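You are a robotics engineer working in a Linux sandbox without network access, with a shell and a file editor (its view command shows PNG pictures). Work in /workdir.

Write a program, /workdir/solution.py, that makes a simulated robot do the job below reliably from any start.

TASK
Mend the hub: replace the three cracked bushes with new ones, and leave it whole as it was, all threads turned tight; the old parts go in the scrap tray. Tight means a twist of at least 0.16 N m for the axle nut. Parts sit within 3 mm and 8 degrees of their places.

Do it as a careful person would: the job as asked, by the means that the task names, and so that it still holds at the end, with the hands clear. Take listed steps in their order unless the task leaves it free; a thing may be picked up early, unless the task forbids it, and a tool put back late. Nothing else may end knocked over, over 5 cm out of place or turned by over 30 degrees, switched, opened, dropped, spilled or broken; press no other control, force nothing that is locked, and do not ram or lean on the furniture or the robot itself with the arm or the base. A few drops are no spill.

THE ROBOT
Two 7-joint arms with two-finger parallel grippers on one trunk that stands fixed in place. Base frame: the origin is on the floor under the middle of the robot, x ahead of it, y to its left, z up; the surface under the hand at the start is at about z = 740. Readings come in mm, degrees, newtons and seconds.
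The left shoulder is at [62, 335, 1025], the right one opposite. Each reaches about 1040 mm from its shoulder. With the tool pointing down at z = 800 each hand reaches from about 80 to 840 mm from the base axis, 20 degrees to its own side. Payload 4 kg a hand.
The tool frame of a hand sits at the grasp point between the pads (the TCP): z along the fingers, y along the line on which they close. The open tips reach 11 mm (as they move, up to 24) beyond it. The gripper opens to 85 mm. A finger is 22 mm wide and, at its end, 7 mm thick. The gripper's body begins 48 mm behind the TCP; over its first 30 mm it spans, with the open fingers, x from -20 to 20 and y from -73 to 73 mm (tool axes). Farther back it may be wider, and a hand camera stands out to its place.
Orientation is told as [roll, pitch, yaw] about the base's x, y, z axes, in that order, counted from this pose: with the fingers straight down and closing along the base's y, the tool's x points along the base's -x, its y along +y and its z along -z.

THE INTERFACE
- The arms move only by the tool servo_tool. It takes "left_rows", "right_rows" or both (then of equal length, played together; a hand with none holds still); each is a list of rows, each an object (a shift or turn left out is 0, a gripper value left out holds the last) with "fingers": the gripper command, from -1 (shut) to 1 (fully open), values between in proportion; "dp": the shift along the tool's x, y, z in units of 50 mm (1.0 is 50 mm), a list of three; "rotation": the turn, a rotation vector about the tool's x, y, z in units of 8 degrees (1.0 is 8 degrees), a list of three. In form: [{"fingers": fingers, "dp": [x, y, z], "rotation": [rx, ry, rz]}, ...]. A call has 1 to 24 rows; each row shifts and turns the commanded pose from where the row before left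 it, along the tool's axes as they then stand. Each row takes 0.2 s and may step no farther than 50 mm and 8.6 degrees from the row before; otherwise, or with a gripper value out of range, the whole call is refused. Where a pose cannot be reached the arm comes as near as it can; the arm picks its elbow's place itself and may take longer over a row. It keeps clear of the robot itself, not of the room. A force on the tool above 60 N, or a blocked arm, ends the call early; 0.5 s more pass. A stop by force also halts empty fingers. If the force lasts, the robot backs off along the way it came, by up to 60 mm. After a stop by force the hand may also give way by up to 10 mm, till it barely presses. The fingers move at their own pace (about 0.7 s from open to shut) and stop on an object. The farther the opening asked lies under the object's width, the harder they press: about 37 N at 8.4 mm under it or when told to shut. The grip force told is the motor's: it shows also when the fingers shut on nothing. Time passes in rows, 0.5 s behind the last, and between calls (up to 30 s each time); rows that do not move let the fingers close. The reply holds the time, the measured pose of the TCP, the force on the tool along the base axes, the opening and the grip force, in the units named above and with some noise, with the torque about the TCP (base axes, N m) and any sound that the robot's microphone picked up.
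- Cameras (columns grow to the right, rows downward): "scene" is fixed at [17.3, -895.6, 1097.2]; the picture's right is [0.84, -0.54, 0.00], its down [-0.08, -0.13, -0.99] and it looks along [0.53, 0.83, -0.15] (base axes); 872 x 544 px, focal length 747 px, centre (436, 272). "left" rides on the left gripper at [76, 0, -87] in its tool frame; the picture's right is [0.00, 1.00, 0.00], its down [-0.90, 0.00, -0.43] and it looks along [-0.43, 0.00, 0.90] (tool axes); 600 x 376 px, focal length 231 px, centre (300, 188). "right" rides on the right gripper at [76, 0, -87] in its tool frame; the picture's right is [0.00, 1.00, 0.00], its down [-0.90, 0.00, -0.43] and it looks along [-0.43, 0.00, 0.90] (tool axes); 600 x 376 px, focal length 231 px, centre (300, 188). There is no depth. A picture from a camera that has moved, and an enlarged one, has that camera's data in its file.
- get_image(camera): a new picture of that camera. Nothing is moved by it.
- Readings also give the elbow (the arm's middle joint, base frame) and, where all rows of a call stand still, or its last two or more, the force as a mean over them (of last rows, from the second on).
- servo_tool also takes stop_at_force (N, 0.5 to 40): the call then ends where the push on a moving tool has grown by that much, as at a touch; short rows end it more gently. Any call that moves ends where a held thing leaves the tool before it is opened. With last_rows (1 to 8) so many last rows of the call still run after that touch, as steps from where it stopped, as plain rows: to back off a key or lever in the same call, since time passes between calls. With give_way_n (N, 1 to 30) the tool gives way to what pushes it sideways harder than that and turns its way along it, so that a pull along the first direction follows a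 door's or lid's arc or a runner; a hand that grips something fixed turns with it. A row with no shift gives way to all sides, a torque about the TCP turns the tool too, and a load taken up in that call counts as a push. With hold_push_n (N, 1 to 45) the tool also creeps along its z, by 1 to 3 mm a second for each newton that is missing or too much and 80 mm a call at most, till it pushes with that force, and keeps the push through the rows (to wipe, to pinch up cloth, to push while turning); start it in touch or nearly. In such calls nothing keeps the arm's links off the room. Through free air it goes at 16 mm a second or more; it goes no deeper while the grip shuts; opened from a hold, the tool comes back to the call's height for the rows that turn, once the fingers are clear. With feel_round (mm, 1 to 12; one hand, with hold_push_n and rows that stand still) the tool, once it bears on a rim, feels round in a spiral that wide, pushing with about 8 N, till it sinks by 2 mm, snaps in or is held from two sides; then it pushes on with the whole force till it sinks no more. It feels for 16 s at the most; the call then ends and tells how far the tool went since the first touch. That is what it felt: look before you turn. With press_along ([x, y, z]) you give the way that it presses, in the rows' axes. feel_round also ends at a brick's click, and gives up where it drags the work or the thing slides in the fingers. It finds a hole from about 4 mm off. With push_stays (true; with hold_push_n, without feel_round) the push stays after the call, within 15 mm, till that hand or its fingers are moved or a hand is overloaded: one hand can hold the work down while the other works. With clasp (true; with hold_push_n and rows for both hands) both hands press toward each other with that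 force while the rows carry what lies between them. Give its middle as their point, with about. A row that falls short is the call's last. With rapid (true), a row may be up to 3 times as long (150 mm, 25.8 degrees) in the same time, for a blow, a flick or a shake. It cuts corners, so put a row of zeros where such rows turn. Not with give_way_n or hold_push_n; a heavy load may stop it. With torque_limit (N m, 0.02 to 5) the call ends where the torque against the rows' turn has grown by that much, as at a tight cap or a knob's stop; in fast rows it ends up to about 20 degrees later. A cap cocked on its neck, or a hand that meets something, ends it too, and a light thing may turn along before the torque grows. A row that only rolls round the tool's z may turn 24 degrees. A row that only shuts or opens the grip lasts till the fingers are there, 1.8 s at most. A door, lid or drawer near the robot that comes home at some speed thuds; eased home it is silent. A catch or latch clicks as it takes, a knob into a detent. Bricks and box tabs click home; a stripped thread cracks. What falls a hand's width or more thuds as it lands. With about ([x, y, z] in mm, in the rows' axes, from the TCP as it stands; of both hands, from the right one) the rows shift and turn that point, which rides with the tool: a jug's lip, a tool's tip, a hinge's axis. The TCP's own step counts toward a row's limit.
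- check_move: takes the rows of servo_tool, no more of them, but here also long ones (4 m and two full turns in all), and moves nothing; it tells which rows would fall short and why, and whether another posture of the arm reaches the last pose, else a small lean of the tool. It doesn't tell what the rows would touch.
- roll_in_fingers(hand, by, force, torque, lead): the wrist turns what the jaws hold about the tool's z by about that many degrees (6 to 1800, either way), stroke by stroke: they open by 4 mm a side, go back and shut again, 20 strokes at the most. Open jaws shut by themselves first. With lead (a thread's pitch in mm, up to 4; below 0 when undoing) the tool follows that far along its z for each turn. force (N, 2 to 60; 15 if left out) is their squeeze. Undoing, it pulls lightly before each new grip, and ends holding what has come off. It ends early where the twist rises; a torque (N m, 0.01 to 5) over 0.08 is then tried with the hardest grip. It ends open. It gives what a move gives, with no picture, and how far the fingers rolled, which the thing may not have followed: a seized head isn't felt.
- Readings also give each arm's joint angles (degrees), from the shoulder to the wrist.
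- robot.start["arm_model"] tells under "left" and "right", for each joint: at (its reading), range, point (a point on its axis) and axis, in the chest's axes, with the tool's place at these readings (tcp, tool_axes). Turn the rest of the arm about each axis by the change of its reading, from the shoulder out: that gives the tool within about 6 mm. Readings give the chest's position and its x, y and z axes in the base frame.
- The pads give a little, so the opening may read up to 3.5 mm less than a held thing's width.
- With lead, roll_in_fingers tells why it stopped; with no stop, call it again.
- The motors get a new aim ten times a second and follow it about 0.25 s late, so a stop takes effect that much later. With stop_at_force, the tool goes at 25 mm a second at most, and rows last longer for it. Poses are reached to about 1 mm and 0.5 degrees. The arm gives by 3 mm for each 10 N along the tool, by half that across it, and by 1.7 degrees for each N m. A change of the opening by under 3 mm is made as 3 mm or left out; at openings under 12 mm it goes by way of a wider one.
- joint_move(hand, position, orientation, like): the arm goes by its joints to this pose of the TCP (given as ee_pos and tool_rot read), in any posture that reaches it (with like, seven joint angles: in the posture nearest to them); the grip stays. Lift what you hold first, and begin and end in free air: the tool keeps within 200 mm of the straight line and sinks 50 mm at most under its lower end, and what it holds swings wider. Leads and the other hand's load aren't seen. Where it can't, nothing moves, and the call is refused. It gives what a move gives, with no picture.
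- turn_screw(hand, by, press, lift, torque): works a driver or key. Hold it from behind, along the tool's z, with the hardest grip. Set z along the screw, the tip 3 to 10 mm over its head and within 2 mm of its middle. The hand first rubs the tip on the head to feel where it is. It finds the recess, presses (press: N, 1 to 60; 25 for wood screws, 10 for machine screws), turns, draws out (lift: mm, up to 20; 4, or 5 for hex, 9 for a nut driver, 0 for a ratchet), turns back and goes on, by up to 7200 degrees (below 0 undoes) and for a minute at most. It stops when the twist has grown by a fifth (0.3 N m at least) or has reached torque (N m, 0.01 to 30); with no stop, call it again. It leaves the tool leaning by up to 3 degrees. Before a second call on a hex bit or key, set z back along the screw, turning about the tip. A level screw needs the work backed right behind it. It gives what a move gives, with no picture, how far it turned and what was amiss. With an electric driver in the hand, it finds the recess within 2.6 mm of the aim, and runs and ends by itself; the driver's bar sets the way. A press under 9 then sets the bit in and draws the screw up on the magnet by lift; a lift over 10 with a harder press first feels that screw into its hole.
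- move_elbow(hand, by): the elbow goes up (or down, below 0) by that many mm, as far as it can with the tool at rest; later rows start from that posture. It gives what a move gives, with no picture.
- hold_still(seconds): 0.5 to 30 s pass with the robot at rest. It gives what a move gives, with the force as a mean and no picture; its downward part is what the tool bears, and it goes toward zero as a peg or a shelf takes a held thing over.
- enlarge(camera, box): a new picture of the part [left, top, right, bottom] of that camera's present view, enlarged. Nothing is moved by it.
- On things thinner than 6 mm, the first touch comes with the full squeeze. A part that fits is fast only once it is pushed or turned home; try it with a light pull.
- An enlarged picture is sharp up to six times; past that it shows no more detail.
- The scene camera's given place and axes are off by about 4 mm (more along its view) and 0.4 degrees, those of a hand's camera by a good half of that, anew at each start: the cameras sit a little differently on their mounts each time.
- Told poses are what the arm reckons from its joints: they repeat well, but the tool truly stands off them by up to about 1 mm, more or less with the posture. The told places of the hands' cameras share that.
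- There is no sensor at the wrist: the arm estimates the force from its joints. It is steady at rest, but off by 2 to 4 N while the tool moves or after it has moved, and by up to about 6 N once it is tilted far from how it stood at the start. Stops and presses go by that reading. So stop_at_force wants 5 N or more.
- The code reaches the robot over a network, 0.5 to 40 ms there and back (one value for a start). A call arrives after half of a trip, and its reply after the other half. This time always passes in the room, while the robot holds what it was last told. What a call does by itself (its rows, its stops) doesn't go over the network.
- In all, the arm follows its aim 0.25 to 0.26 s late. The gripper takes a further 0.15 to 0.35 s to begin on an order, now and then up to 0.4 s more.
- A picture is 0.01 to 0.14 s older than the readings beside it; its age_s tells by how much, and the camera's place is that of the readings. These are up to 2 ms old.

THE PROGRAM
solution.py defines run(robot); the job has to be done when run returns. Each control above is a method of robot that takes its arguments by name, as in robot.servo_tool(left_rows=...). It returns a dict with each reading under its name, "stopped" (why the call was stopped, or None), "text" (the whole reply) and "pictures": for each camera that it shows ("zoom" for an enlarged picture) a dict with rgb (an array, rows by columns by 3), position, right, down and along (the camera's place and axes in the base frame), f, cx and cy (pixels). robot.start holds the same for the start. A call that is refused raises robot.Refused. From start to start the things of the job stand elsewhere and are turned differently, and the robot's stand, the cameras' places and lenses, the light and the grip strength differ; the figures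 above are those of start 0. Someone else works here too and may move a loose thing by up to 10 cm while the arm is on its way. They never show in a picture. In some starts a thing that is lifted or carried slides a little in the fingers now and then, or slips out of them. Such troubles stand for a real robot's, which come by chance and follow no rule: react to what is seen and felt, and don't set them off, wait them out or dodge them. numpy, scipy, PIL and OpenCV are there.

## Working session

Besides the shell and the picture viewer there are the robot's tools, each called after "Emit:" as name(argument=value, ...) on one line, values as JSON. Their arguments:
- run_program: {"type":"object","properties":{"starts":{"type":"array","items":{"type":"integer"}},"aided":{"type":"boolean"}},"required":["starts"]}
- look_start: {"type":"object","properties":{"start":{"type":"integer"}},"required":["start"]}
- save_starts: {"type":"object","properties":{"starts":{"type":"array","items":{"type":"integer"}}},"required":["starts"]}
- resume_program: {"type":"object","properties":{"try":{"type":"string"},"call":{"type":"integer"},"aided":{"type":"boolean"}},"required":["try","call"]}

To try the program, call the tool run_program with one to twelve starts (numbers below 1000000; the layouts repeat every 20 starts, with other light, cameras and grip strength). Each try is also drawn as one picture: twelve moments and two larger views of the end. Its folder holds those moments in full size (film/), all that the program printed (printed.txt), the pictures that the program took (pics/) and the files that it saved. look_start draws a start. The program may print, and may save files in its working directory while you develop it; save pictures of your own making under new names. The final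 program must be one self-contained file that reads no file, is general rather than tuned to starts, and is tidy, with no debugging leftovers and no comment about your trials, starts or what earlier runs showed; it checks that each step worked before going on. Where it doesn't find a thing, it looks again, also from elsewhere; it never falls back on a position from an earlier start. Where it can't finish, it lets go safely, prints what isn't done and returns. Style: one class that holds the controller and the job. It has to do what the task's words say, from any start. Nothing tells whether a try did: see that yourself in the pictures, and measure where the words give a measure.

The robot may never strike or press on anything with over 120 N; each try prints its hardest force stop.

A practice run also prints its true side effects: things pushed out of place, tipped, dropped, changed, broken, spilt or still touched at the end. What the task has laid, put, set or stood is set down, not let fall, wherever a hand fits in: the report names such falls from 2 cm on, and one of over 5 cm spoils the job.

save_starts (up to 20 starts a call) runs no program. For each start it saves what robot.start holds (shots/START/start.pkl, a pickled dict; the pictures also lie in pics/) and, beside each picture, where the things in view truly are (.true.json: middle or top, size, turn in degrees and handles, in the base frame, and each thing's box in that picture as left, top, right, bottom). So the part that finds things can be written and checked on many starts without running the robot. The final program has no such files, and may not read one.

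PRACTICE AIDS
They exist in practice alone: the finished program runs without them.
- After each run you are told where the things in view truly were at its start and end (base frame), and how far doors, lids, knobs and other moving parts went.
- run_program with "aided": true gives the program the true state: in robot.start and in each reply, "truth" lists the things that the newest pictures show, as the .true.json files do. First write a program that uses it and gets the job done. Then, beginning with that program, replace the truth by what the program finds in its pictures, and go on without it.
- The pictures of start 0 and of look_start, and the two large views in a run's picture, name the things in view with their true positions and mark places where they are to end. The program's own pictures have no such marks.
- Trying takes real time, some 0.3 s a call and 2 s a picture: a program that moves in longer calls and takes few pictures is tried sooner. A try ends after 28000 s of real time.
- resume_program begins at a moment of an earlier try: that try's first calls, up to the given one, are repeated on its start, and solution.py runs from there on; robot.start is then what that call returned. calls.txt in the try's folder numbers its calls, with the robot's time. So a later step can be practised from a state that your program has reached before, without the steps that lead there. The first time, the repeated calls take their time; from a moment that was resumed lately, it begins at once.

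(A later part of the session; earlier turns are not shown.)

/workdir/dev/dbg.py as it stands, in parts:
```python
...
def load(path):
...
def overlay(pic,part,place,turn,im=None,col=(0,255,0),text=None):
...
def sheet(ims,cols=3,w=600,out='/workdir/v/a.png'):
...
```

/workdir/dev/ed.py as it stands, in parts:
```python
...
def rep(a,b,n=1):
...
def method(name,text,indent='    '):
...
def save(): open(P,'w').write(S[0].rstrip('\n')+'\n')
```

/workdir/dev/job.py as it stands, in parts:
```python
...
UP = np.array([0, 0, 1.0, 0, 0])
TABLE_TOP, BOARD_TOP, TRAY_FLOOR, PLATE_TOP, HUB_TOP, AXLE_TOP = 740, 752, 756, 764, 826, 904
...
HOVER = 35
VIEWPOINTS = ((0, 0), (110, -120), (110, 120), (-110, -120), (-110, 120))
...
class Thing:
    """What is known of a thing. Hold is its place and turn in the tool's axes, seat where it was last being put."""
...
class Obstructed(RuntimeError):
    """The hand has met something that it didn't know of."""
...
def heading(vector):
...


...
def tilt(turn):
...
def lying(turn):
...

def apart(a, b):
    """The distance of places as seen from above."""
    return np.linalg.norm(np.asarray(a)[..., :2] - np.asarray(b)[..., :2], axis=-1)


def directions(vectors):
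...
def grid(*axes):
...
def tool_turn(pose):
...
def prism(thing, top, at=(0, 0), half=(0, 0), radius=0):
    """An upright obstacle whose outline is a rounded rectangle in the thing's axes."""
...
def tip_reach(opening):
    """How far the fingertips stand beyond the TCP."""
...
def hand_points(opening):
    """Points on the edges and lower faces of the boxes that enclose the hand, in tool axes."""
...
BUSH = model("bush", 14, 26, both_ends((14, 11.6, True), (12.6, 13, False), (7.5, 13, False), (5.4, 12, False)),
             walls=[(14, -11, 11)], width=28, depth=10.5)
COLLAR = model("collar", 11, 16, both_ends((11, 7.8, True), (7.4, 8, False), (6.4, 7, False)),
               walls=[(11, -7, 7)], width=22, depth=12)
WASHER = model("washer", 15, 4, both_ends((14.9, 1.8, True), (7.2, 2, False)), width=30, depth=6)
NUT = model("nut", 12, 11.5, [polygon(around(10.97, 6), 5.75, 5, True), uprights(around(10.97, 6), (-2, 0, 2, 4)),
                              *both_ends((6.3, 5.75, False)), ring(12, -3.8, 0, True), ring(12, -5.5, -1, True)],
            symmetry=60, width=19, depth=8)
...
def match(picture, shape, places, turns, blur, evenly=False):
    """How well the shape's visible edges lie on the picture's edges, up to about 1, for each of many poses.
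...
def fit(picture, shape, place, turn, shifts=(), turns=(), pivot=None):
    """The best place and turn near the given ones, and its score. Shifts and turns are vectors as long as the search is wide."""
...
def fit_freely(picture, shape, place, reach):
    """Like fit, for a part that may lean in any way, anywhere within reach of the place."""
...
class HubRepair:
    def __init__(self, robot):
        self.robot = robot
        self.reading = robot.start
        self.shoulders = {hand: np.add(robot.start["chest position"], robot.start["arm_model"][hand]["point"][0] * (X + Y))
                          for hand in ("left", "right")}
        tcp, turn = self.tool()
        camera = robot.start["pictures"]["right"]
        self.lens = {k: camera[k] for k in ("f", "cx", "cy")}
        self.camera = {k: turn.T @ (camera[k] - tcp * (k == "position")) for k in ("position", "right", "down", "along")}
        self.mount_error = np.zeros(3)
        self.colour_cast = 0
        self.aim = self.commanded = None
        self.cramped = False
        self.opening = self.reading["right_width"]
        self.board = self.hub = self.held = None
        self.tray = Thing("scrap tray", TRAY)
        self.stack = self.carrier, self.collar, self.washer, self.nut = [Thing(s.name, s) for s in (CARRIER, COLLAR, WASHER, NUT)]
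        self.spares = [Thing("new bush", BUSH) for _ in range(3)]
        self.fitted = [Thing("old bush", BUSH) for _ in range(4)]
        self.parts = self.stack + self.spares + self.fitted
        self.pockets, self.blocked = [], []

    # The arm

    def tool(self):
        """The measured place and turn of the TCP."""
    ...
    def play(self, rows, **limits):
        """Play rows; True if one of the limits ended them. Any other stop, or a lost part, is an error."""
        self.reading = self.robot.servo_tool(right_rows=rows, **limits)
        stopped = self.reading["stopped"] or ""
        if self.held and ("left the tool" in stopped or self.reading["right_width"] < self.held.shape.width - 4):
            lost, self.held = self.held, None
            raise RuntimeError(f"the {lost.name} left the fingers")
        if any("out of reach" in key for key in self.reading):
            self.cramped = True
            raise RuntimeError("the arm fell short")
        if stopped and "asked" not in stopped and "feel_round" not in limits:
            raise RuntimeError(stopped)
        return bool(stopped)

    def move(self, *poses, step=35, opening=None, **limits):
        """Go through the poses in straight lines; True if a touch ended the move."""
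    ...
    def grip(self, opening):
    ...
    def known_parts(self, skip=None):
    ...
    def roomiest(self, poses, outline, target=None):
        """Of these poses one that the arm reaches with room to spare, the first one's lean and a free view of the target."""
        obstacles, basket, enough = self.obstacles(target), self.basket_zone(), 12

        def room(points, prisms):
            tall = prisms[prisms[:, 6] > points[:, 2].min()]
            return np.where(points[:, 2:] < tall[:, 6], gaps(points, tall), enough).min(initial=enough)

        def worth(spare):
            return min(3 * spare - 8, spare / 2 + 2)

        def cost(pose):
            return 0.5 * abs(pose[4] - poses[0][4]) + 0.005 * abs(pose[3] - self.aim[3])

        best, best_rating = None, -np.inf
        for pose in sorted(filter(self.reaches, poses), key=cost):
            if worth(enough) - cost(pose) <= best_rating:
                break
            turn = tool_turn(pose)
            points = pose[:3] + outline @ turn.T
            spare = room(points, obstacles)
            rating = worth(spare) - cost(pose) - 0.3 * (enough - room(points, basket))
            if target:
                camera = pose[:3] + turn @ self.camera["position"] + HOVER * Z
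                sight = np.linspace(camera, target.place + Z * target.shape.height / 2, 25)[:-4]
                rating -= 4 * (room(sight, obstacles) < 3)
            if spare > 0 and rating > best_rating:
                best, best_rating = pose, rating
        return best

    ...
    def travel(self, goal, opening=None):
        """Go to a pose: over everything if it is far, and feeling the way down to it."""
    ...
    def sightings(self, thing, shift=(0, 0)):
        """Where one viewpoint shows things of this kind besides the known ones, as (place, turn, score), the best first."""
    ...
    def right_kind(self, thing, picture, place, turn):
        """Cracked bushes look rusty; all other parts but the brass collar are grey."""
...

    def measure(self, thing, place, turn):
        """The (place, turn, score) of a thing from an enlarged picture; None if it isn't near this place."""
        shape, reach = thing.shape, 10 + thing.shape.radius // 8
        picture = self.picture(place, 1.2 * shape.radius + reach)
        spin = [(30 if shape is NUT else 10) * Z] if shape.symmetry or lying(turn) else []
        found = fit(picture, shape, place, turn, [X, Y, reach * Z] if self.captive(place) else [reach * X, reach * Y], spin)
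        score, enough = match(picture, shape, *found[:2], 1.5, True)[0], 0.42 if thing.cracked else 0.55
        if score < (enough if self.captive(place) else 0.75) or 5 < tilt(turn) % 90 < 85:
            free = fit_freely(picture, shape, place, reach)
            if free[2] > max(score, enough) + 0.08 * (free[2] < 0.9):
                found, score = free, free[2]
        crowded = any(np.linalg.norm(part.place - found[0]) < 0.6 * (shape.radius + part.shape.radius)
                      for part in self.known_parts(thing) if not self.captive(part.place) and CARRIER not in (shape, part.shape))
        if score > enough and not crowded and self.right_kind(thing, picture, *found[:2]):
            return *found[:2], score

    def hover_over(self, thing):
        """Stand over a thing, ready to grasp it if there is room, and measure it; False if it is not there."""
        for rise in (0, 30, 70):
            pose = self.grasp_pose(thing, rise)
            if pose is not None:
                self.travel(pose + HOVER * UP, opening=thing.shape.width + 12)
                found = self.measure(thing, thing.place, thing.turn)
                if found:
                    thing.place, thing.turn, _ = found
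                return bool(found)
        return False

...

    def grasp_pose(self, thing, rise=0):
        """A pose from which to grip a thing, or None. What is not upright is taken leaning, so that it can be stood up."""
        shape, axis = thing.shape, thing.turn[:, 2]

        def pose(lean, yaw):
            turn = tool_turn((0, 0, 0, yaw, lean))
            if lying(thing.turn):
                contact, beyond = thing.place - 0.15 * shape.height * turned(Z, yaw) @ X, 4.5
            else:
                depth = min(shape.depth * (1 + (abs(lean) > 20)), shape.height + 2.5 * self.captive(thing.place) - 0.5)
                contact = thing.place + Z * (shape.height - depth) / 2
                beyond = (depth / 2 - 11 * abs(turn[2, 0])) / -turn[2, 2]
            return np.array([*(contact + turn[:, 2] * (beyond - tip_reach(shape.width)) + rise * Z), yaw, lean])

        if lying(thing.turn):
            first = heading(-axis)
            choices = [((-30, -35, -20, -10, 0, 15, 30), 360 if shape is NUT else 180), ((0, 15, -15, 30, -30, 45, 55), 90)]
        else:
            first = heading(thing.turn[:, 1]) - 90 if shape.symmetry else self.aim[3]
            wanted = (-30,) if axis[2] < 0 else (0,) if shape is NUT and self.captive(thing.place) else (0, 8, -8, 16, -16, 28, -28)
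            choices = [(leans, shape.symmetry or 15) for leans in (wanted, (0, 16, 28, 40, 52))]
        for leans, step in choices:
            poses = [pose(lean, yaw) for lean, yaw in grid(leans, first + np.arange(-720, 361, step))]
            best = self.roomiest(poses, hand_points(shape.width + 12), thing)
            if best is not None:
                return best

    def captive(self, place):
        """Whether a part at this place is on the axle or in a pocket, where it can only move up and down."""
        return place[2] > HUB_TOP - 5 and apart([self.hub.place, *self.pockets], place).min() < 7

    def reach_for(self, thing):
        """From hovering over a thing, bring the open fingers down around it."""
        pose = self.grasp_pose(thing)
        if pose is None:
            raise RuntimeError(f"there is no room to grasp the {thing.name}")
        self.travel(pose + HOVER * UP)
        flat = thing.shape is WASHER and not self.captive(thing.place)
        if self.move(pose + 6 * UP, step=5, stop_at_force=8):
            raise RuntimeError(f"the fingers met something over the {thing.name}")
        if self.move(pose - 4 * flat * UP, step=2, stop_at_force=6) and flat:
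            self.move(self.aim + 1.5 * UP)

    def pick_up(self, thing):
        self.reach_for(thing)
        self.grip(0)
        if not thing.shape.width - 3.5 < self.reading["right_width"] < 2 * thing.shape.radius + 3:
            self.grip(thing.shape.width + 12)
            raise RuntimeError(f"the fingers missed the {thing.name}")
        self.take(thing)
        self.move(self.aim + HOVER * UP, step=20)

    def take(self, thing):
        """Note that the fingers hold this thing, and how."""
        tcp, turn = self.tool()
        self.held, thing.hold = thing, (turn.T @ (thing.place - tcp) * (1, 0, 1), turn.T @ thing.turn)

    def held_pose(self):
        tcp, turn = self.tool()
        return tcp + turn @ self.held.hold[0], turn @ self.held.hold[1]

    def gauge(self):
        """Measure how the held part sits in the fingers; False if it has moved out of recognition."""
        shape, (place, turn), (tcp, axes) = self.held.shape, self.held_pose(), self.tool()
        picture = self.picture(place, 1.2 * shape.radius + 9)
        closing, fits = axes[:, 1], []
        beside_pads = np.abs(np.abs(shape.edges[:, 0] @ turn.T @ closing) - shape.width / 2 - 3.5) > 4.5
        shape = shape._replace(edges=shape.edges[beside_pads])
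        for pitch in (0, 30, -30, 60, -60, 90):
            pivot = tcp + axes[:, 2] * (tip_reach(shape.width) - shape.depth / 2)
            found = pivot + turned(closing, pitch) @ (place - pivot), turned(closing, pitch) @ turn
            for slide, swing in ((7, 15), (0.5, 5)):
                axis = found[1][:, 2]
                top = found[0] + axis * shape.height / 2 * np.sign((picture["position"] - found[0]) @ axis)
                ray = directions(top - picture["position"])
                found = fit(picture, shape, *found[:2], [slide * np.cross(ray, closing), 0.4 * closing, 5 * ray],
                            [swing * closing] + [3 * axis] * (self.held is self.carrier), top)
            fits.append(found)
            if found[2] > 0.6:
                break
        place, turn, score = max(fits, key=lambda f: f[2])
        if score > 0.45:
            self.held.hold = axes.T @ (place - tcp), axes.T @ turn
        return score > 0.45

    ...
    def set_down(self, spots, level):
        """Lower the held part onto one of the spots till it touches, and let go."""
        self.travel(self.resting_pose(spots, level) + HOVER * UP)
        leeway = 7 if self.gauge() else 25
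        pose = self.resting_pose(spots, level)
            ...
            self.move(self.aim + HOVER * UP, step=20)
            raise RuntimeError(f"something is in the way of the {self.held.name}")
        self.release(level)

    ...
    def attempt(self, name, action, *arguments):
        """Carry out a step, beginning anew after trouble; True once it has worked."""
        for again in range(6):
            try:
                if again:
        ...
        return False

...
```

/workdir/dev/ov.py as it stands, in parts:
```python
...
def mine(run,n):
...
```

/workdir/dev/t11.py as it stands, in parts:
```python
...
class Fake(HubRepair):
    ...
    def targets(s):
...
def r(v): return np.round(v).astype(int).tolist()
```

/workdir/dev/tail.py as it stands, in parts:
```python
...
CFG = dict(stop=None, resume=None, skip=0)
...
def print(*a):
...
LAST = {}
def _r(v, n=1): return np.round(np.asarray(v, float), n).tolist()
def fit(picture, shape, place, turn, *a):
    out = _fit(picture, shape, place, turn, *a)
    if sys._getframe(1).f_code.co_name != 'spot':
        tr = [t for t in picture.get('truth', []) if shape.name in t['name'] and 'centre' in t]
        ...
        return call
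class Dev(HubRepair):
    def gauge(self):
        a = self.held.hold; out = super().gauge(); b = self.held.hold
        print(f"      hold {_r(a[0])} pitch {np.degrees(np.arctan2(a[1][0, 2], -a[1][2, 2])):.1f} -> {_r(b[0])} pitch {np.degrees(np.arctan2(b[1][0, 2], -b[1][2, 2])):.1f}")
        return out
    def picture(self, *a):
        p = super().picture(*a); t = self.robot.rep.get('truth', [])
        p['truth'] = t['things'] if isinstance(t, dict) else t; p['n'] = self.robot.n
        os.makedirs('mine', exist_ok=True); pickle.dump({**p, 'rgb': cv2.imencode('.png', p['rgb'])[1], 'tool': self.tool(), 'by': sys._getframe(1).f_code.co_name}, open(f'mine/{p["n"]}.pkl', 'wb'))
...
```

```bash
cd /workdir/dev && python3 -c "
import pickle,numpy as np
rows=pickle.load(open('/tmp/rows0.pkl','rb'))+pickle.load(open('/tmp/rows1.pkl','rb'))
for tn in ('damper bush','cracked bush','axle collar'):
  v=sorted((round(float(r[8]),2),round(float(r[7]),2),r[0][4:],r[1]) for r in rows if r[3]==tn and r[4][2]>815 and r[6]<4); print(v[:10])
" && cat > e5.py <<'EOF'
from ed import *
method('measure','''
    def measure(self, thing, place, turn):
        """The (place, turn, score) of a thing from an enlarged picture; None if it isn't near this place."""
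        shape, reach, captive = thing.shape, 10 + thing.shape.radius // 8, self.captive(place)
        picture = self.picture(place, 1.2 * shape.radius + reach)
        spin = [(30 if shape is NUT else 10) * Z] if shape.symmetry or lying(turn) else []
        found = fit(picture, shape, place, turn, [X, Y, reach * Z] if captive else [reach * X, reach * Y], spin)[:2]
        score, enough = match(picture, shape, *found, 1.5, True)[0], 0.4 if thing.cracked or shape is COLLAR else 0.52
        if score < (enough if captive else 0.72) or askew(turn):
            *free, likeness = fit_freely(picture, shape, place, reach)
            if likeness > max(score + 0.05, enough + 0.1):
                found, score = free, likeness
        taken = [np.linalg.norm(part.place - found[0]) < 0.6 * (shape.radius + part.shape.radius)
                 for part in self.known_parts(thing) if part.shape is BUSH or part.place[2] < HUB_TOP and part is not self.carrier]
        if score > enough and not any(taken) and self.right_kind(thing, picture, *found):
            return *found, score
''')
rep('''def apart(a, b):''','''def askew(turn):
    return 10 < tilt(turn) % 90 < 80


def apart(a, b):''')
save()
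EOF
python3 e5.py && cat > t16.py <<'EOF'
# whole sightings() on the mosaics
from t11 import *
for run in mos.RUNS[int(sys.argv[1])::2]:
    j=Fake(run)
    for p in j.targets():
        true=p.place; p.place=None; out=[]; t0=time.time()
        for k in (0,1,4):
            c=j.sightings(p,VIEWPOINTS[k])
            out.append(' '.join(f"[T {s[2]:.2f} d{r(s[0]-true)} t{tilt(s[1]):.0f}]" if apart(s[0],true)<9 else f"F{s[2]:.2f}@{r(s[0]-j.hub.place*(1,1,0))}" for s in c) or '-')
            if c and apart(c[0][0],true)<9: break
        p.place=true
        print(run[9:],p.name[:3],p.true['tilt'],' || '.join(out),f'{time.time()-t0:.0f}s',flush=True)
EOF
export OMP_NUM_THREADS=1 OPENBLAS_NUM_THREADS=1; (timeout 560 python3 t16.py 0 > /tmp/a0.txt 2>&1 &) ; timeout 560 python3 t16.py 1 > /tmp/a1.txt 2>&1; sleep 10; cat /tmp/a0.txt /tmp/a1.txt
```

```text
[(0.28, 0.37, 'start75', 209), (0.51, 0.6, 'start75', 245), (0.56, 0.65, 'start104', 197), (0.56, 0.69, 'start113', 220), (0.57, 0.73, 'start77', 234), (0.59, 0.71, 'start71', 251), (0.6, 0.73, 'start105', 233), (0.61, 0.69, 'start76', 217), (0.61, 0.74, 'start64', 218), (0.62, 0.73, 'start101', 196)]
[(0.46, 0.56, 'start75', 135), (0.47, 0.58, 'start70', 161), (0.48, 0.58, 'start77', 158), (0.5, 0.63, 'start64', 160), (0.51, 0.63, 'start115', 161), (0.53, 0.62, 'start95', 140), (0.54, 0.66, 'start107', 158), (0.54, 0.66, 'start68', 162), (0.55, 0.64, 'start119', 157), (0.56, 0.63, 'start104', 157)]
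[(0.48, 0.69, 'start77', 76), (0.49, 0.71, 'start74', 302), (0.5, 0.69, 'start70', 289), (0.52, 0.7, 'start64', 297), (0.53, 0.72, 'start108', 315), (0.54, 0.71, 'start100', 77), (0.54, 0.72, 'start75', 74), (0.55, 0.7, 'start113', 77), (0.55, 0.7, 'start119', 75), (0.55, 0.74, 'start104', 74)]
20 new 0 [T 0.73 d[1, -2, 0] t0] F0.62@[71, -89, 777] 6s
20 new 0 [T 0.93 d[1, -3, 0] t0] F0.62@[71, -89, 777] 6s
20 new 90 [T 0.65 d[1, -1, 0] t90] F0.62@[71, -89, 777] 7s
20 col 0 [T 0.91 d[2, -2, 0] t0] 7s
20 was 0 [T 0.95 d[2, -2, 0] t0] F0.73@[-30, 30, 807] 1s
20 nut 0 [T 0.82 d[0, -6, -9] t14] 12s
20 cra 41 [T 0.76 d[2, -2, -2] t41] 7s
20 cra 0 [T 0.79 d[1, -3, 0] t0] 6s
22 new 0 [T 0.96 d[2, -3, 0] t0] 9s
22 new 0 [T 0.95 d[1, -3, 0] t0] 7s
22 new 90 [T 0.85 d[1, -3, 0] t90] 7s
22 col 11 [T 0.95 d[-1, -3, -4] t12] 8s
22 was 0 [T 1.02 d[0, -2, 0] t0] F0.74@[-31, 30, 808] 1s
22 nut 0 [T 0.92 d[-1, -2, 1] t2] 13s
22 cra 19 [T 0.52 d[4, -3, -5] t0] 4s
26 new 0 [T 0.85 d[0, 0, 0] t0] 8s
26 new 18 [T 0.85 d[3, -2, -5] t0] 8s
26 col 180 [T 0.77 d[1, 0, 0] t0] 8s
26 was 0 [T 0.93 d[1, -1, 0] t0] 1s
26 nut 0 [T 0.91 d[1, -1, 0] t4] 12s
26 cra 0 [T 0.75 d[-1, 2, -2] t8] 5s
26 cra 180 [T 0.76 d[1, -1, 0] t0] 5s
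29 new 0 [T 0.95 d[-1, -1, 0] t0] F0.65@[-79, -97, 775] 8s
29 new 90 F0.65@[-79, -97, 775] [T 0.63 d[0, 0, -3] t91] || [T 0.79 d[0, -2, 0] t90] 19s
29 new 90 F0.65@[-79, -97, 775] || [T 0.68 d[-1, -1, 0] t90] 20s
29 was 180 [T 0.93 d[0, -1, 0] t0] F0.73@[-31, 30, 808] F0.73@[30, 30, 807] 1s
29 nut 180 [T 0.74 d[0, 0, 0] t180] 12s
29 cra 180 [T 0.84 d[-1, -1, 0] t0] 7s
29 cra 0 [T 0.79 d[0, 0, 0] t0] 6s
33 new 41 [T 0.86 d[1, 0, -2] t41] F0.64@[-103, 58, 779] 10s
33 new 90 [T 0.84 d[1, -1, 0] t90] F0.64@[-103, 58, 779] 9s
33 new 0 [T 0.95 d[1, -1, 0] t0] F0.64@[-103, 58, 779] 9s
33 col 0 [T 0.84 d[1, -1, 0] t0] 7s
33 was 4 [T 0.88 d[1, -1, -1] t0] F0.61@[-30, 31, 809] 1s
33 nut 0 [T 0.88 d[2, -1, 3] t5] 13s
33 cra 0 [T 0.67 d[1, -1, 0] t0] 6s
33 cra 90 [T 0.52 d[0, 0, -2] t90] 6s
21 new 15 [T 0.93 d[-1, 1, -2] t15] 9s
21 new 0 [T 0.82 d[-2, 8, -12] t0] 8s
21 new 43 [T 0.96 d[0, 0, -2] t43] 10s
21 col 0 [T 0.89 d[1, 2, 0] t0] 7s
21 was 0 F0.71@[31, 31, 808] [T 0.69 d[-2, 4, -12] t17] || F0.52@[25, 36, 811] || [T 0.63 d[-1, 0, 0] t0] 5s
21 nut 0 [T 0.84 d[0, 0, 0] t2] 9s
21 cra 90 - || F0.50@[34, -35, 842] || F0.55@[-250, -50, 733] 26s
21 cra 0 [T 0.77 d[-2, -1, 0] t0] 9s
23 new 0 [T 0.96 d[-1, 3, 0] t0] F0.71@[-132, 53, 775] 8s
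23 new 0 [T 0.79 d[-1, 2, 0] t0] F0.71@[-132, 53, 775] 8s
23 new 0 [T 0.97 d[-1, 2, 0] t0] F0.71@[-132, 53, 775] 8s
23 col 180 [T 0.89 d[0, 2, 0] t0] F0.59@[33, -306, 737] 7s
23 was 0 [T 0.99 d[-1, 2, 0] t0] F0.71@[-30, 31, 807] 1s
23 nut 0 [T 0.88 d[0, 2, 0] t0] 11s
23 cra 0 [T 0.73 d[-1, 1, 0] t0] 3s
23 cra 90 - || - || [T 0.57 d[-2, 2, 0] t93] 18s
27 new 0 [T 0.93 d[1, 0, 0] t0] F0.65@[-22, 163, 773] 9s
27 new 35 [T 0.95 d[1, 0, -2] t35] F0.65@[-22, 163, 773] 10s
27 new 90 [T 0.87 d[1, 0, 0] t90] F0.65@[-22, 163, 773] 9s
27 col 0 [T 0.89 d[1, 0, 0] t0] F0.50@[32, -296, 748] 8s
27 was 0 [T 0.96 d[1, 0, 0] t0] F0.72@[-30, 30, 808] 1s
27 nut 0 [T 0.88 d[1, 0, 0] t0] 12s
27 cra 0 [T 0.73 d[1, 0, 0] t0] 11s
27 cra 0 [T 0.76 d[1, 0, 0] t0] 10s
31 new 0 [T 0.96 d[2, 1, 0] t0] F0.65@[-38, -103, 774] 8s
31 new 0 [T 0.94 d[2, 0, 0] t0] F0.65@[-38, -103, 774] 8s
31 new 0 [T 0.99 d[2, 0, 0] t0] F0.65@[-38, -103, 774] 8s
31 col 0 [T 0.89 d[2, 1, 0] t0] 7s
31 was 0 [T 1.04 d[2, 0, 0] t0] F0.73@[-30, 30, 808] F0.70@[31, 30, 808] 1s
31 nut 0 [T 0.90 d[-1, -3, -9] t18] 12s
31 cra 0 [T 0.73 d[2, 0, 0] t0] 7s
31 cra 0 [T 0.77 d[2, 1, 0] t0] 5s
35 new 90 [T 0.75 d[-3, -2, 0] t90] 8s
35 new 0 [T 0.87 d[-2, 0, 0] t0] 7s
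35 new 0 [T 0.87 d[-3, -2, 0] t0] 9s
35 col 91 [T 0.86 d[-1, 1, 0] t90] 7s
35 was 176 [T 0.97 d[-1, -1, -1] t0] F0.64@[29, 30, 806] F0.59@[-32, 30, 807] 0s
35 nut 0 [T 0.76 d[-4, -4, -8] t10] 12s
35 cra 0 - || - || [T 0.66 d[0, -2, -3] t6] 26s
35 cra 136 - || - || [T 0.82 d[-2, -1, -2] t44] 27s
```

```bash
cd /workdir/dev && python3 - <<'EOF'
import pickle,numpy as np,ov,dbg,job
ims=[]
for run,n in [('032_start104',197),('032_start113',220),('029_start77',234),('029_start71',251),('029_start75',135),('029_start70',161),('029_start77',158),('029_start77',76),('029_start74',302)]:
    f={x[0]:x for x in pickle.load(open(f'/workdir/runs/{run}/fits.pkl','rb'))['fits'] if x[1]=='look_at'}[n]
    p=ov.mine(run,n); ims.append(dbg.overlay(p,getattr(job,f[2].upper()),f[3][0],f[3][1],text=f'{run} {n} {f[3][2]:.2f}'))
dbg.sheet(ims,3,600)
EOF
```

```text
(no output)
```

View /workdir/v/a.png

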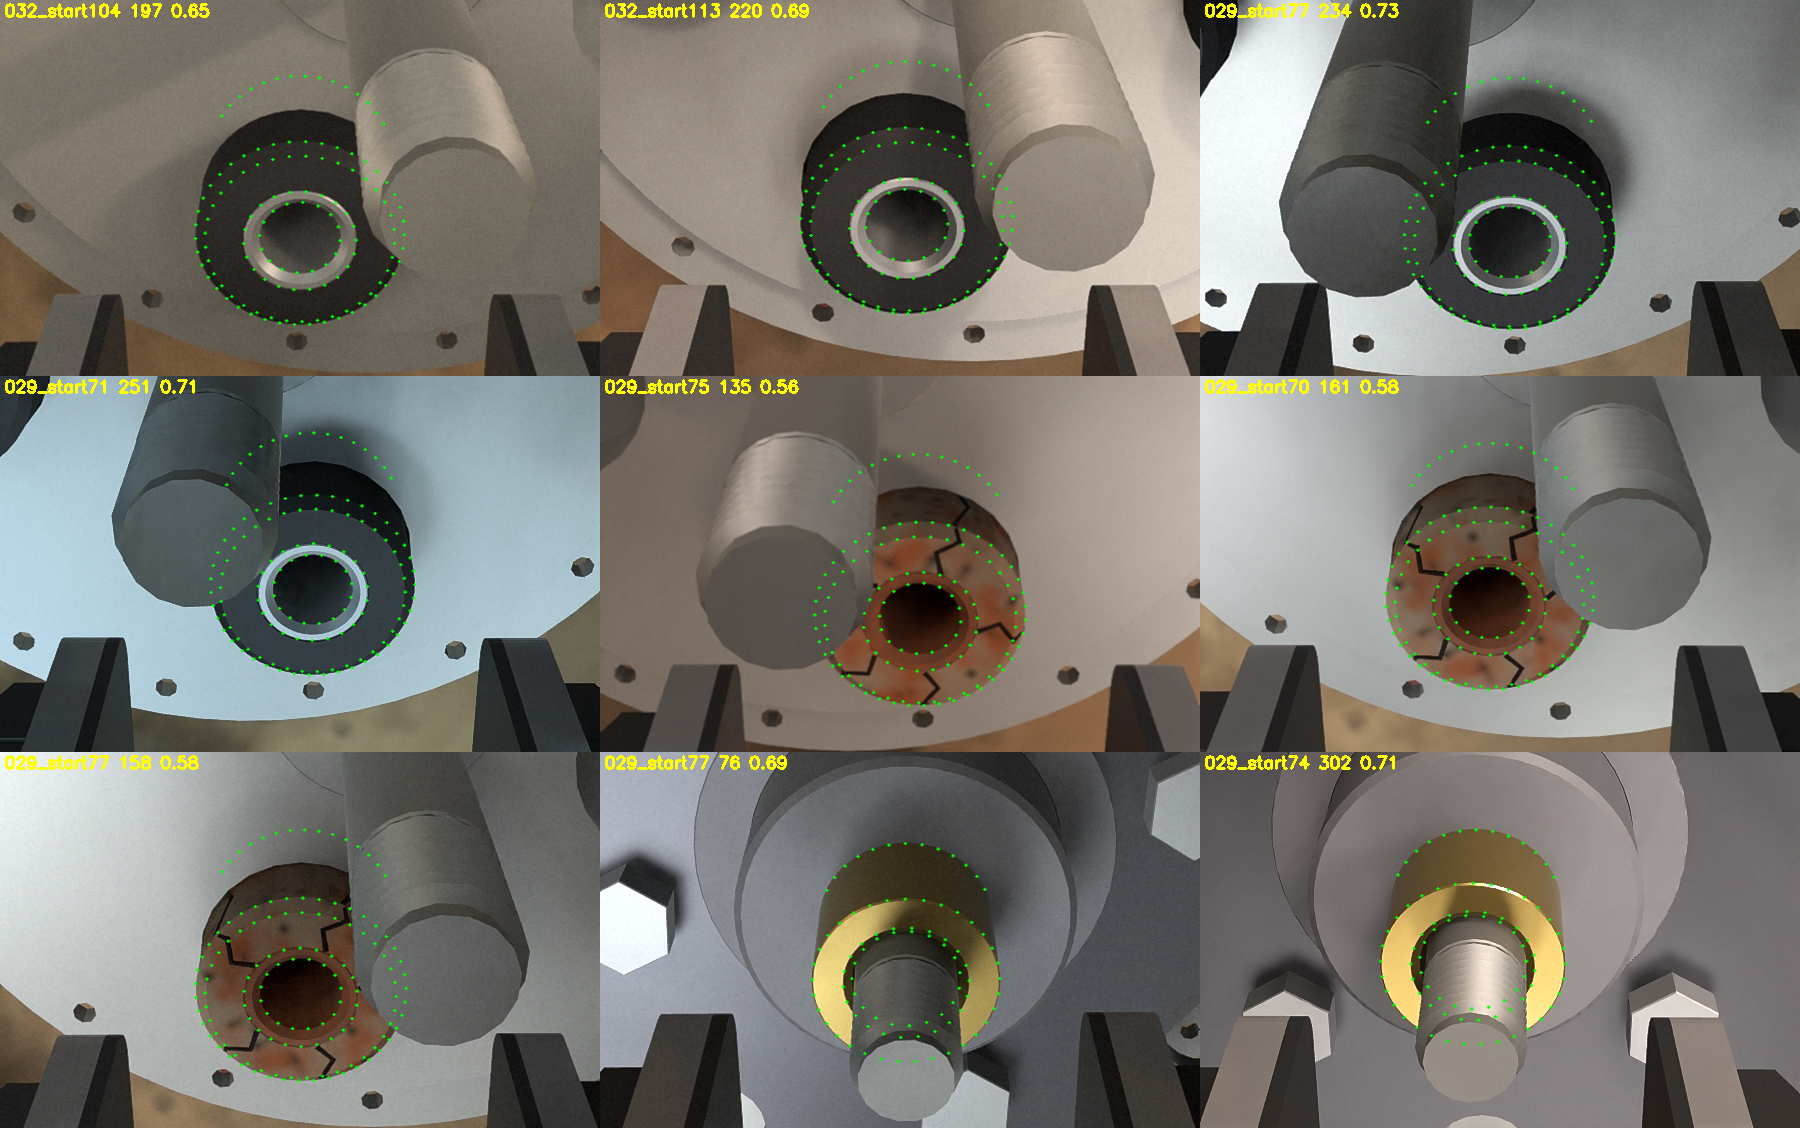

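```bash
cd /workdir/dev && cat > e6.py <<'EOF'
from ed import *
rep("rating -= 4 * (room(sight, obstacles) < 3)","rating -= 4 * (room(sight, obstacles) < 8)")
method('measure','''
    def measure(self, thing, place, turn):
        """The (place, turn, score) of a thing from an enlarged picture; None if it isn't near this place."""
        shape, reach, captive = thing.shape, 10 + thing.shape.radius // 8, self.captive(place)
        picture = self.picture(place, 1.2 * shape.radius + reach)
        spin = [(30 if shape is NUT else 10) * Z] if shape.symmetry or lying(turn) else []
        found = fit(picture, shape, place, turn, [X, Y, reach * Z] if captive else [reach * X, reach * Y], spin)[:2]
        score, enough = match(picture, shape, *found, 1.5, True)[0], 0.38 if thing.cracked or shape is COLLAR and captive else 0.52
        if score < (enough if captive else 0.72) or askew(turn):
            *free, likeness = fit_freely(picture, shape, place, reach)
            if likeness > max(score + 0.05, enough + 0.1):
                found, score = free, likeness
        if score > enough and self.right_kind(thing, picture, *found) and not self.shows_other(thing, picture, found[0]):
            return *found, score

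    def shows_other(self, thing, picture, place):
        """Whether what the picture shows at this place is one of the other small parts."""
        ray = directions(place - picture["position"])
        offsets = [part.place - place for part in self.known_parts(thing)
                   if part is not self.carrier and apart(part.place, self.hub.place) > 7]
        return any(np.linalg.norm(np.cross(offset, ray)) < 10 and abs(offset @ ray) < 35 for offset in offsets)
''')
method('grasp_pose','''
    def grasp_pose(self, thing, rise=0):
        """A pose from which to grip a thing, or None. What is not upright is taken leaning, so that it can be stood up."""
        shape, axis, captive = thing.shape, thing.turn[:, 2], self.captive(thing.place)
        tipped = lying(thing.turn) or askew(thing.turn)

        def pose(lean, yaw, aside):
            turn = tool_turn((0, 0, 0, yaw, lean))
            if tipped:
                near_end = -axis * np.sign(np.round(axis @ turn[:, 2], 1))
                contact, beyond = thing.place + near_end * shape.height * (0.15 + 0.12 * abs(axis[2])), 4.5
            else:
                depth = min(shape.depth * (1 + (abs(lean) > 20)), shape.height + 2.5 * captive - 0.5)
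                contact = thing.place + Z * (shape.height - depth) / 2
                beyond = (depth / 2 - 11 * abs(turn[2, 0])) / -turn[2, 2]
            return np.array([*(contact + turn @ (aside, 0, beyond - tip_reach(shape.width)) + rise * Z), yaw, lean])

        if tipped:
            first, either_end = heading(-axis), lying(thing.turn) and shape.walls
            wanted = max(-tilt(thing.turn), -30) + np.array([0, -5, 10, 20, 30, 45, 60])
            choices = [(wanted, 180 if either_end else 360), ((0, 15, -15, 30, -30, 45, 55), 90 if either_end else 180)]
        else:
            first = heading(thing.turn[:, 1]) - 90 if shape.symmetry else self.aim[3]
            wanted = (-30,) if axis[2] < 0 else (0,) if shape is NUT and captive else (0, 8, -8, 16, -16, 28, -28)
            choices = [(leans, shape.symmetry or 15) for leans in (wanted, (0, 16, 28, 40, 52))]
        for (leans, step), asides in zip(choices, ([0], [0, 5, -5])):
            poses = [pose(*choice) for choice in grid(leans, first + np.arange(-720, 361, step), asides)]
            best = self.roomiest(poses, hand_points(shape.width + 12), thing)
            if best is not None:
                return best
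''')
method('reach_for','''
    def reach_for(self, thing):
        """From hovering over a thing, bring the open fingers down around it."""
        pose = self.grasp_pose(thing)
        if pose is None:
            raise RuntimeError(f"there is no room to grasp the {thing.name}")
        self.travel(pose + HOVER * UP)
        loose = not self.captive(thing.place)
        if self.move(pose + 6 * UP, step=5, stop_at_force=8):
            tcp, turn = self.tool()
            for side in (1, -1) * loose:
                tip = tcp + turn @ (0, side * (self.opening / 2 + 5), tip_reach(self.opening))
                self.blocked.append(prism(Thing("spot", place=tip), tip[2], radius=2))
            raise Obstructed(f"the fingers met something over the {thing.name}")
        flat = thing.shape is WASHER and loose
        if self.move(pose - 4 * flat * UP, step=2, stop_at_force=6) and flat:
            self.move(self.aim + 1.5 * UP)
''')
method('pick_up','''
    def pick_up(self, thing):
        self.reach_for(thing)
        self.grip(0)
        self.take(thing)
        if not self.span() - 3.5 < self.reading["right_width"] < 2 * thing.shape.radius + 3:
            self.held = None
            self.grip(thing.shape.width + 12)
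            raise RuntimeError(f"the fingers missed the {thing.name}")
        self.move(self.aim + HOVER * UP, step=20)
''')
method('take','''
    def take(self, thing):
        """Note that the fingers hold this thing, and how: they have centred it and squared its axis to them."""
        tcp, turn = self.tool()
        axis = turn.T @ thing.turn[:, 2]
        squared = directions(axis * (Y if abs(axis[1]) > 0.7 else X + Z))
        squaring = Rotation.from_rotvec(np.cross(axis, squared)).as_matrix()
        self.held, thing.hold = thing, (turn.T @ (thing.place - tcp) * (X + Z), squaring @ turn.T @ thing.turn)

    def span(self):
        """How wide the held part is between the fingers, which may hold it by its ends."""
        return self.held.shape.height if abs(self.held.hold[1][1, 2]) > 0.7 else self.held.shape.width
''')
rep('''self.reading["right_width"] < self.held.shape.width - 4)''','''self.reading["right_width"] < self.span() - 4)''')
rep('''@ closing) - shape.width / 2 - 3.5) > 4.5''','''@ closing) - self.span() / 2 - 3.5) > 4.5''')
rep('''        for again in range(6):
            try:''','''        self.blocked = []
        for again in range(6):
            try:''')
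rep('''            raise RuntimeError(f"something is in the way''','''            raise Obstructed(f"something is in the way''')
save()
EOF
python3 e6.py && python3 - <<'EOF'
import re
s=open('/workdir/dev/tail.py').read()
s=s.replace('''    if sys._getframe(1).f_code.co_name != 'spot':''','''    if sys._getframe(1).f_code.co_name != 'fit_freely':''')
s=s.replace('''class Dev(HubRepair):
''','''class Dev(HubRepair):
    def measure(self, thing, place, turn):
        out = super().measure(thing, place, turn); t = self.robot.rep.get('truth', []); t = t['things'] if isinstance(t, dict) else t
        tr = [x for x in t if thing.shape.name in x['name'] and 'centre' in x]; at = out[0] if out else place
        x = min(tr, key=lambda x: np.linalg.norm(at - x['centre'])) if tr else {'centre': [0, 0, 0], 'tilt': -1}
        print(f"      measure#{self.robot.n} {sys._getframe(1).f_code.co_name} {thing.name} {_r(at)}", f"tilt {tilt(out[1]):.0f} even {out[2]:.2f}" if out else 'NONE', f"| err {_r(at - x['centre'])} ttilt {x['tilt']}")
        return out
''')
open('/workdir/dev/tail.py','w').write(s)
EOF
cat > inject.py <<'EOF'
# harness: parts slip out of the fingers at random moments of a carry
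rng = np.random.default_rng()
CHANCE = CFG.get('chance', 0.3)
class Inject(Dev):
    slip_in = None; drops = 0
    def take(self, thing):
        super().take(thing)
        chance = CFG.get('carrier', CHANCE) if thing is self.carrier else CHANCE
        self.slip_in = int(rng.integers(0, 14)) if rng.random() < chance and LAST.get('dropped') != LAST['k'] else None
    def play(self, rows, **limits):
        if self.held and self.slip_in is not None and not limits:
            if self.slip_in < len(rows):
                k, self.slip_in = self.slip_in, None; LAST['dropped'] = LAST['k']
                wide = min(1.0, (self.held.shape.width + 10) / 42.5 - 1)
                self.robot.servo_tool(right_rows=[{**r, 'fingers': wide} if i >= k - 2 else r for i, r in enumerate(rows[:k + 2])])
                self.reading = self.robot.servo_tool(right_rows=[{'fingers': -1}]); self.opening = 0
                lost, self.held = self.held, None
                print('  DROP', lost.name, _r(self.tool()[0]), 'width', self.reading['right_width'])
                raise RuntimeError(f"the {lost.name} left the fingers (injected)")
            self.slip_in -= len(rows)
        return super().play(rows, **limits)
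    def replace_bush(self, number):
        if number == 0 and not LAST.get('probed'):
            LAST['probed'] = True
            for pocket in [p for p, b in zip(self.pockets, self.fitted) if b.cracked]:
                print('  EMPTY', self.hover_over(Thing('new bush', BUSH, pocket.copy())))
        super().replace_bush(number)
Dev = Inject
EOF
echo "" > cfg.py; cat job.py tail.py inject.py > ../solution.py && python3 -m py_compile ../solution.py && python3 t7.py 2>&1 | cut -c1-250 | tail -22
```

```text
0 [453, -195] nut l0 [57, 142]; was l0 [96, -107]; col l0 [-160, 153]; car l0 [29, -210]; l0/0; l0/0; l0/0; S l0/0; S l0/0; S l0/0; car l0/0; col l0/0; was l0/0; nut l0/0 0.7s
1 [453, -145] nut l0 [-147, 94]; was l0 [-24, 157]; col l0 [104, -99]; car l0 [41, -198]; l0/0; l0/0; l0/0; S l0/0; S l0/0; S l0/0; car l0/0; col l0/0; was l0/0; nut l0/0 0.7s
2 [503, -145] nut l0 [-75, -134]; was l0 [-72, -239]; col l0 [-148, 45]; car l0 [41, -198]; l0/0; l0/0; l0/0; S l0/0; S l0/0; S l0/0; car l0/0; col l0/0; was l0/0; nut l0/0 0.7s
3 [453, -95] nut l0 [-147, 46]; was l0 [-36, -131]; col l0 [-124, 93]; car l0 [41, -222]; l0/0; l0/0; l0/0; S l0/0; S l0/0; S l0/0; car l0/0; col l0/0; was l0/0; nut l0/0 0.7s
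4 [553, -95] nut l0 [-147, -98]; was l0 [-132, -155]; col l0 [-76, -135]; car l0 [41, -198]; l0/0; l0/0; l0/0; S l-8/-8; S l-8/-8; S l0/0; car l0/0; col l0/0; was l0/0; nut l0/0 0.7s
5 [503, -45] nut l0 [-123, -98]; was l0 [-96, -155]; col l0 [-76, -207]; car l0 [41, -198]; l0/0; l0/0; l0/0; S l0/0; S l-30 up [-145, 48] l55 t0 l0/0; S l-30 up [-145, 48] l55 t0 l0/0; car l0/0; col l0/0; was l0/0; nut l0/0 0.7s
6 [453, 5] nut l0 [-99, -110]; was l0 [-132, -71]; col l0 [-64, -147]; car l0 [41, -198]; l0/0; l0/0; l0/0; S l0/0; S l0/0; S l0/0; car l0/0; col l0/0; was l0/0; nut l0/0 0.7s
7 [453, -195] nut l0 [-27, 154]; was l0 [36, 157]; col l0 [104, -99]; car l0 [41, -198]; l0/0; l0/0; l0/0; S l0/0; S l0/0; S l-30 up [95, 120] l55 t0 l0/0; car l0/0; col l0/0; was l0/0; nut l0/0 0.7s
8 [503, -45] nut l0 [-123, -98]; was l0 [-96, -155]; col l0 [-76, -207]; car l0 [41, -198]; l0/0; l0/0; l0/0; S l-8/-8; S l0/0; S l0/0; car l0/0; col l0/0; was l0/0; nut l0/0 0.7s
9 [503, -45] nut l0 [-123, -98]; was l0 [-96, -155]; col l0 [-76, -207]; car l0 [41, -198]; l0/0; l0/0; l0/0; S l0/0; S l-16/-16; S l0/0; car l0/0; col l0/0; was l0/0; nut l0/0 0.7s
10 [453, -95] nut l0 [-147, 46]; was l0 [-36, -131]; col l0 [-124, 93]; car l0 [41, -222]; l0/0; l0/0; l0/0; S l0/0; S l0/0; S l0/0; car l0/0; col l0/0; was l0/0; nut l0/0 0.7s
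11 [503, -145] nut l0 [-75, -134]; was l0 [-72, -239]; col l0 [-148, 57]; car l0 [41, -198]; l0/0; l0/0; l0/0; S l0/0; S l0/0; S l0/0; car l0/0; col l0/0; was l0/0; nut l0/0 0.7s
12 [503, -45] nut l0 [-123, -98]; was l0 [-96, -155]; col l0 [-76, -207]; car l0 [41, -198]; l0/0; l0/0; l0/0; S l-8/-8; S l0/0; S l0/0; car l0/0; col l0/0; was l0/0; nut l0/0 0.6s
13 [453, -95] nut l0 [-147, 46]; was l0 [-36, -131]; col l0 [-124, 93]; car l0 [41, -222]; l0/0; l0/0; l0/0; S l0/0; S l-30 up [-13, 180] l55 t0 l0/0; S l0/0; car l0/0; col l0/0; was l0/0; nut l0/0 0.8s
14 [503, -45] nut l0 [-123, -98]; was l0 [-96, -155]; col l0 [-76, -207]; car l0 [41, -198]; l0/0; l0/0; l0/0; S l0/0; S l0/0; S l0/0; car l0/0; col l0/0; was l0/0; nut l0/0 0.6s
15 [603, -145] nut l0 [-147, -110]; was l0 [-156, -167]; col l0 [-100, -135]; car l0 [41, -198]; l0/0; l0/0; l0/0; S l-30 up [-97, -192] l55 t0 l0/0; S l0/0; S l-16/-16; car l0/0; col l0/0; was l0/0; nut l0/0 0.7s
16 [453, -95] nut l0 [-147, 46]; was l0 [-36, -131]; col l0 [-124, 93]; car l0 [41, -222]; l0/0; l0/0; l0/0; S l0/0; S l0/0; S l0/0; car l0/0; col l0/0; was l0/0; nut l0/0 0.7s
17 [503, -145] nut l0 [-75, -134]; was l0 [-72, -239]; col l0 [-148, 45]; car l0 [41, -198]; l0/0; l0/0; l0/0; S l0/0; S l0/0; S l0/0; car l0/0; col l0/0; was l0/0; nut l0/0 0.6s
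18 [503, -145] nut l0 [-75, -134]; was l0 [-72, -239]; col l0 [-148, 45]; car l0 [41, -198]; l0/0; l0/0; l0/0; S l0/0; S l-30 up [-73, -180] l55 t0 l0/0; S l-30 up [-73, -180] l55 t0 l0/0; car l0/0; col l0/0; was l0/0; nut l0/0 0.7s
19 [453, -95] nut l0 [-147, 46]; was l0 [-36, -131]; col l0 [-124, 93]; car l0 [41, -222]; l0/0; l0/0; l0/0; S l-20 up [-1, 156] l55 t0 l0/0; S l0/0; S l0/0; car l0/0; col l0/0; was l0/0; nut l0/0 0.8s
```

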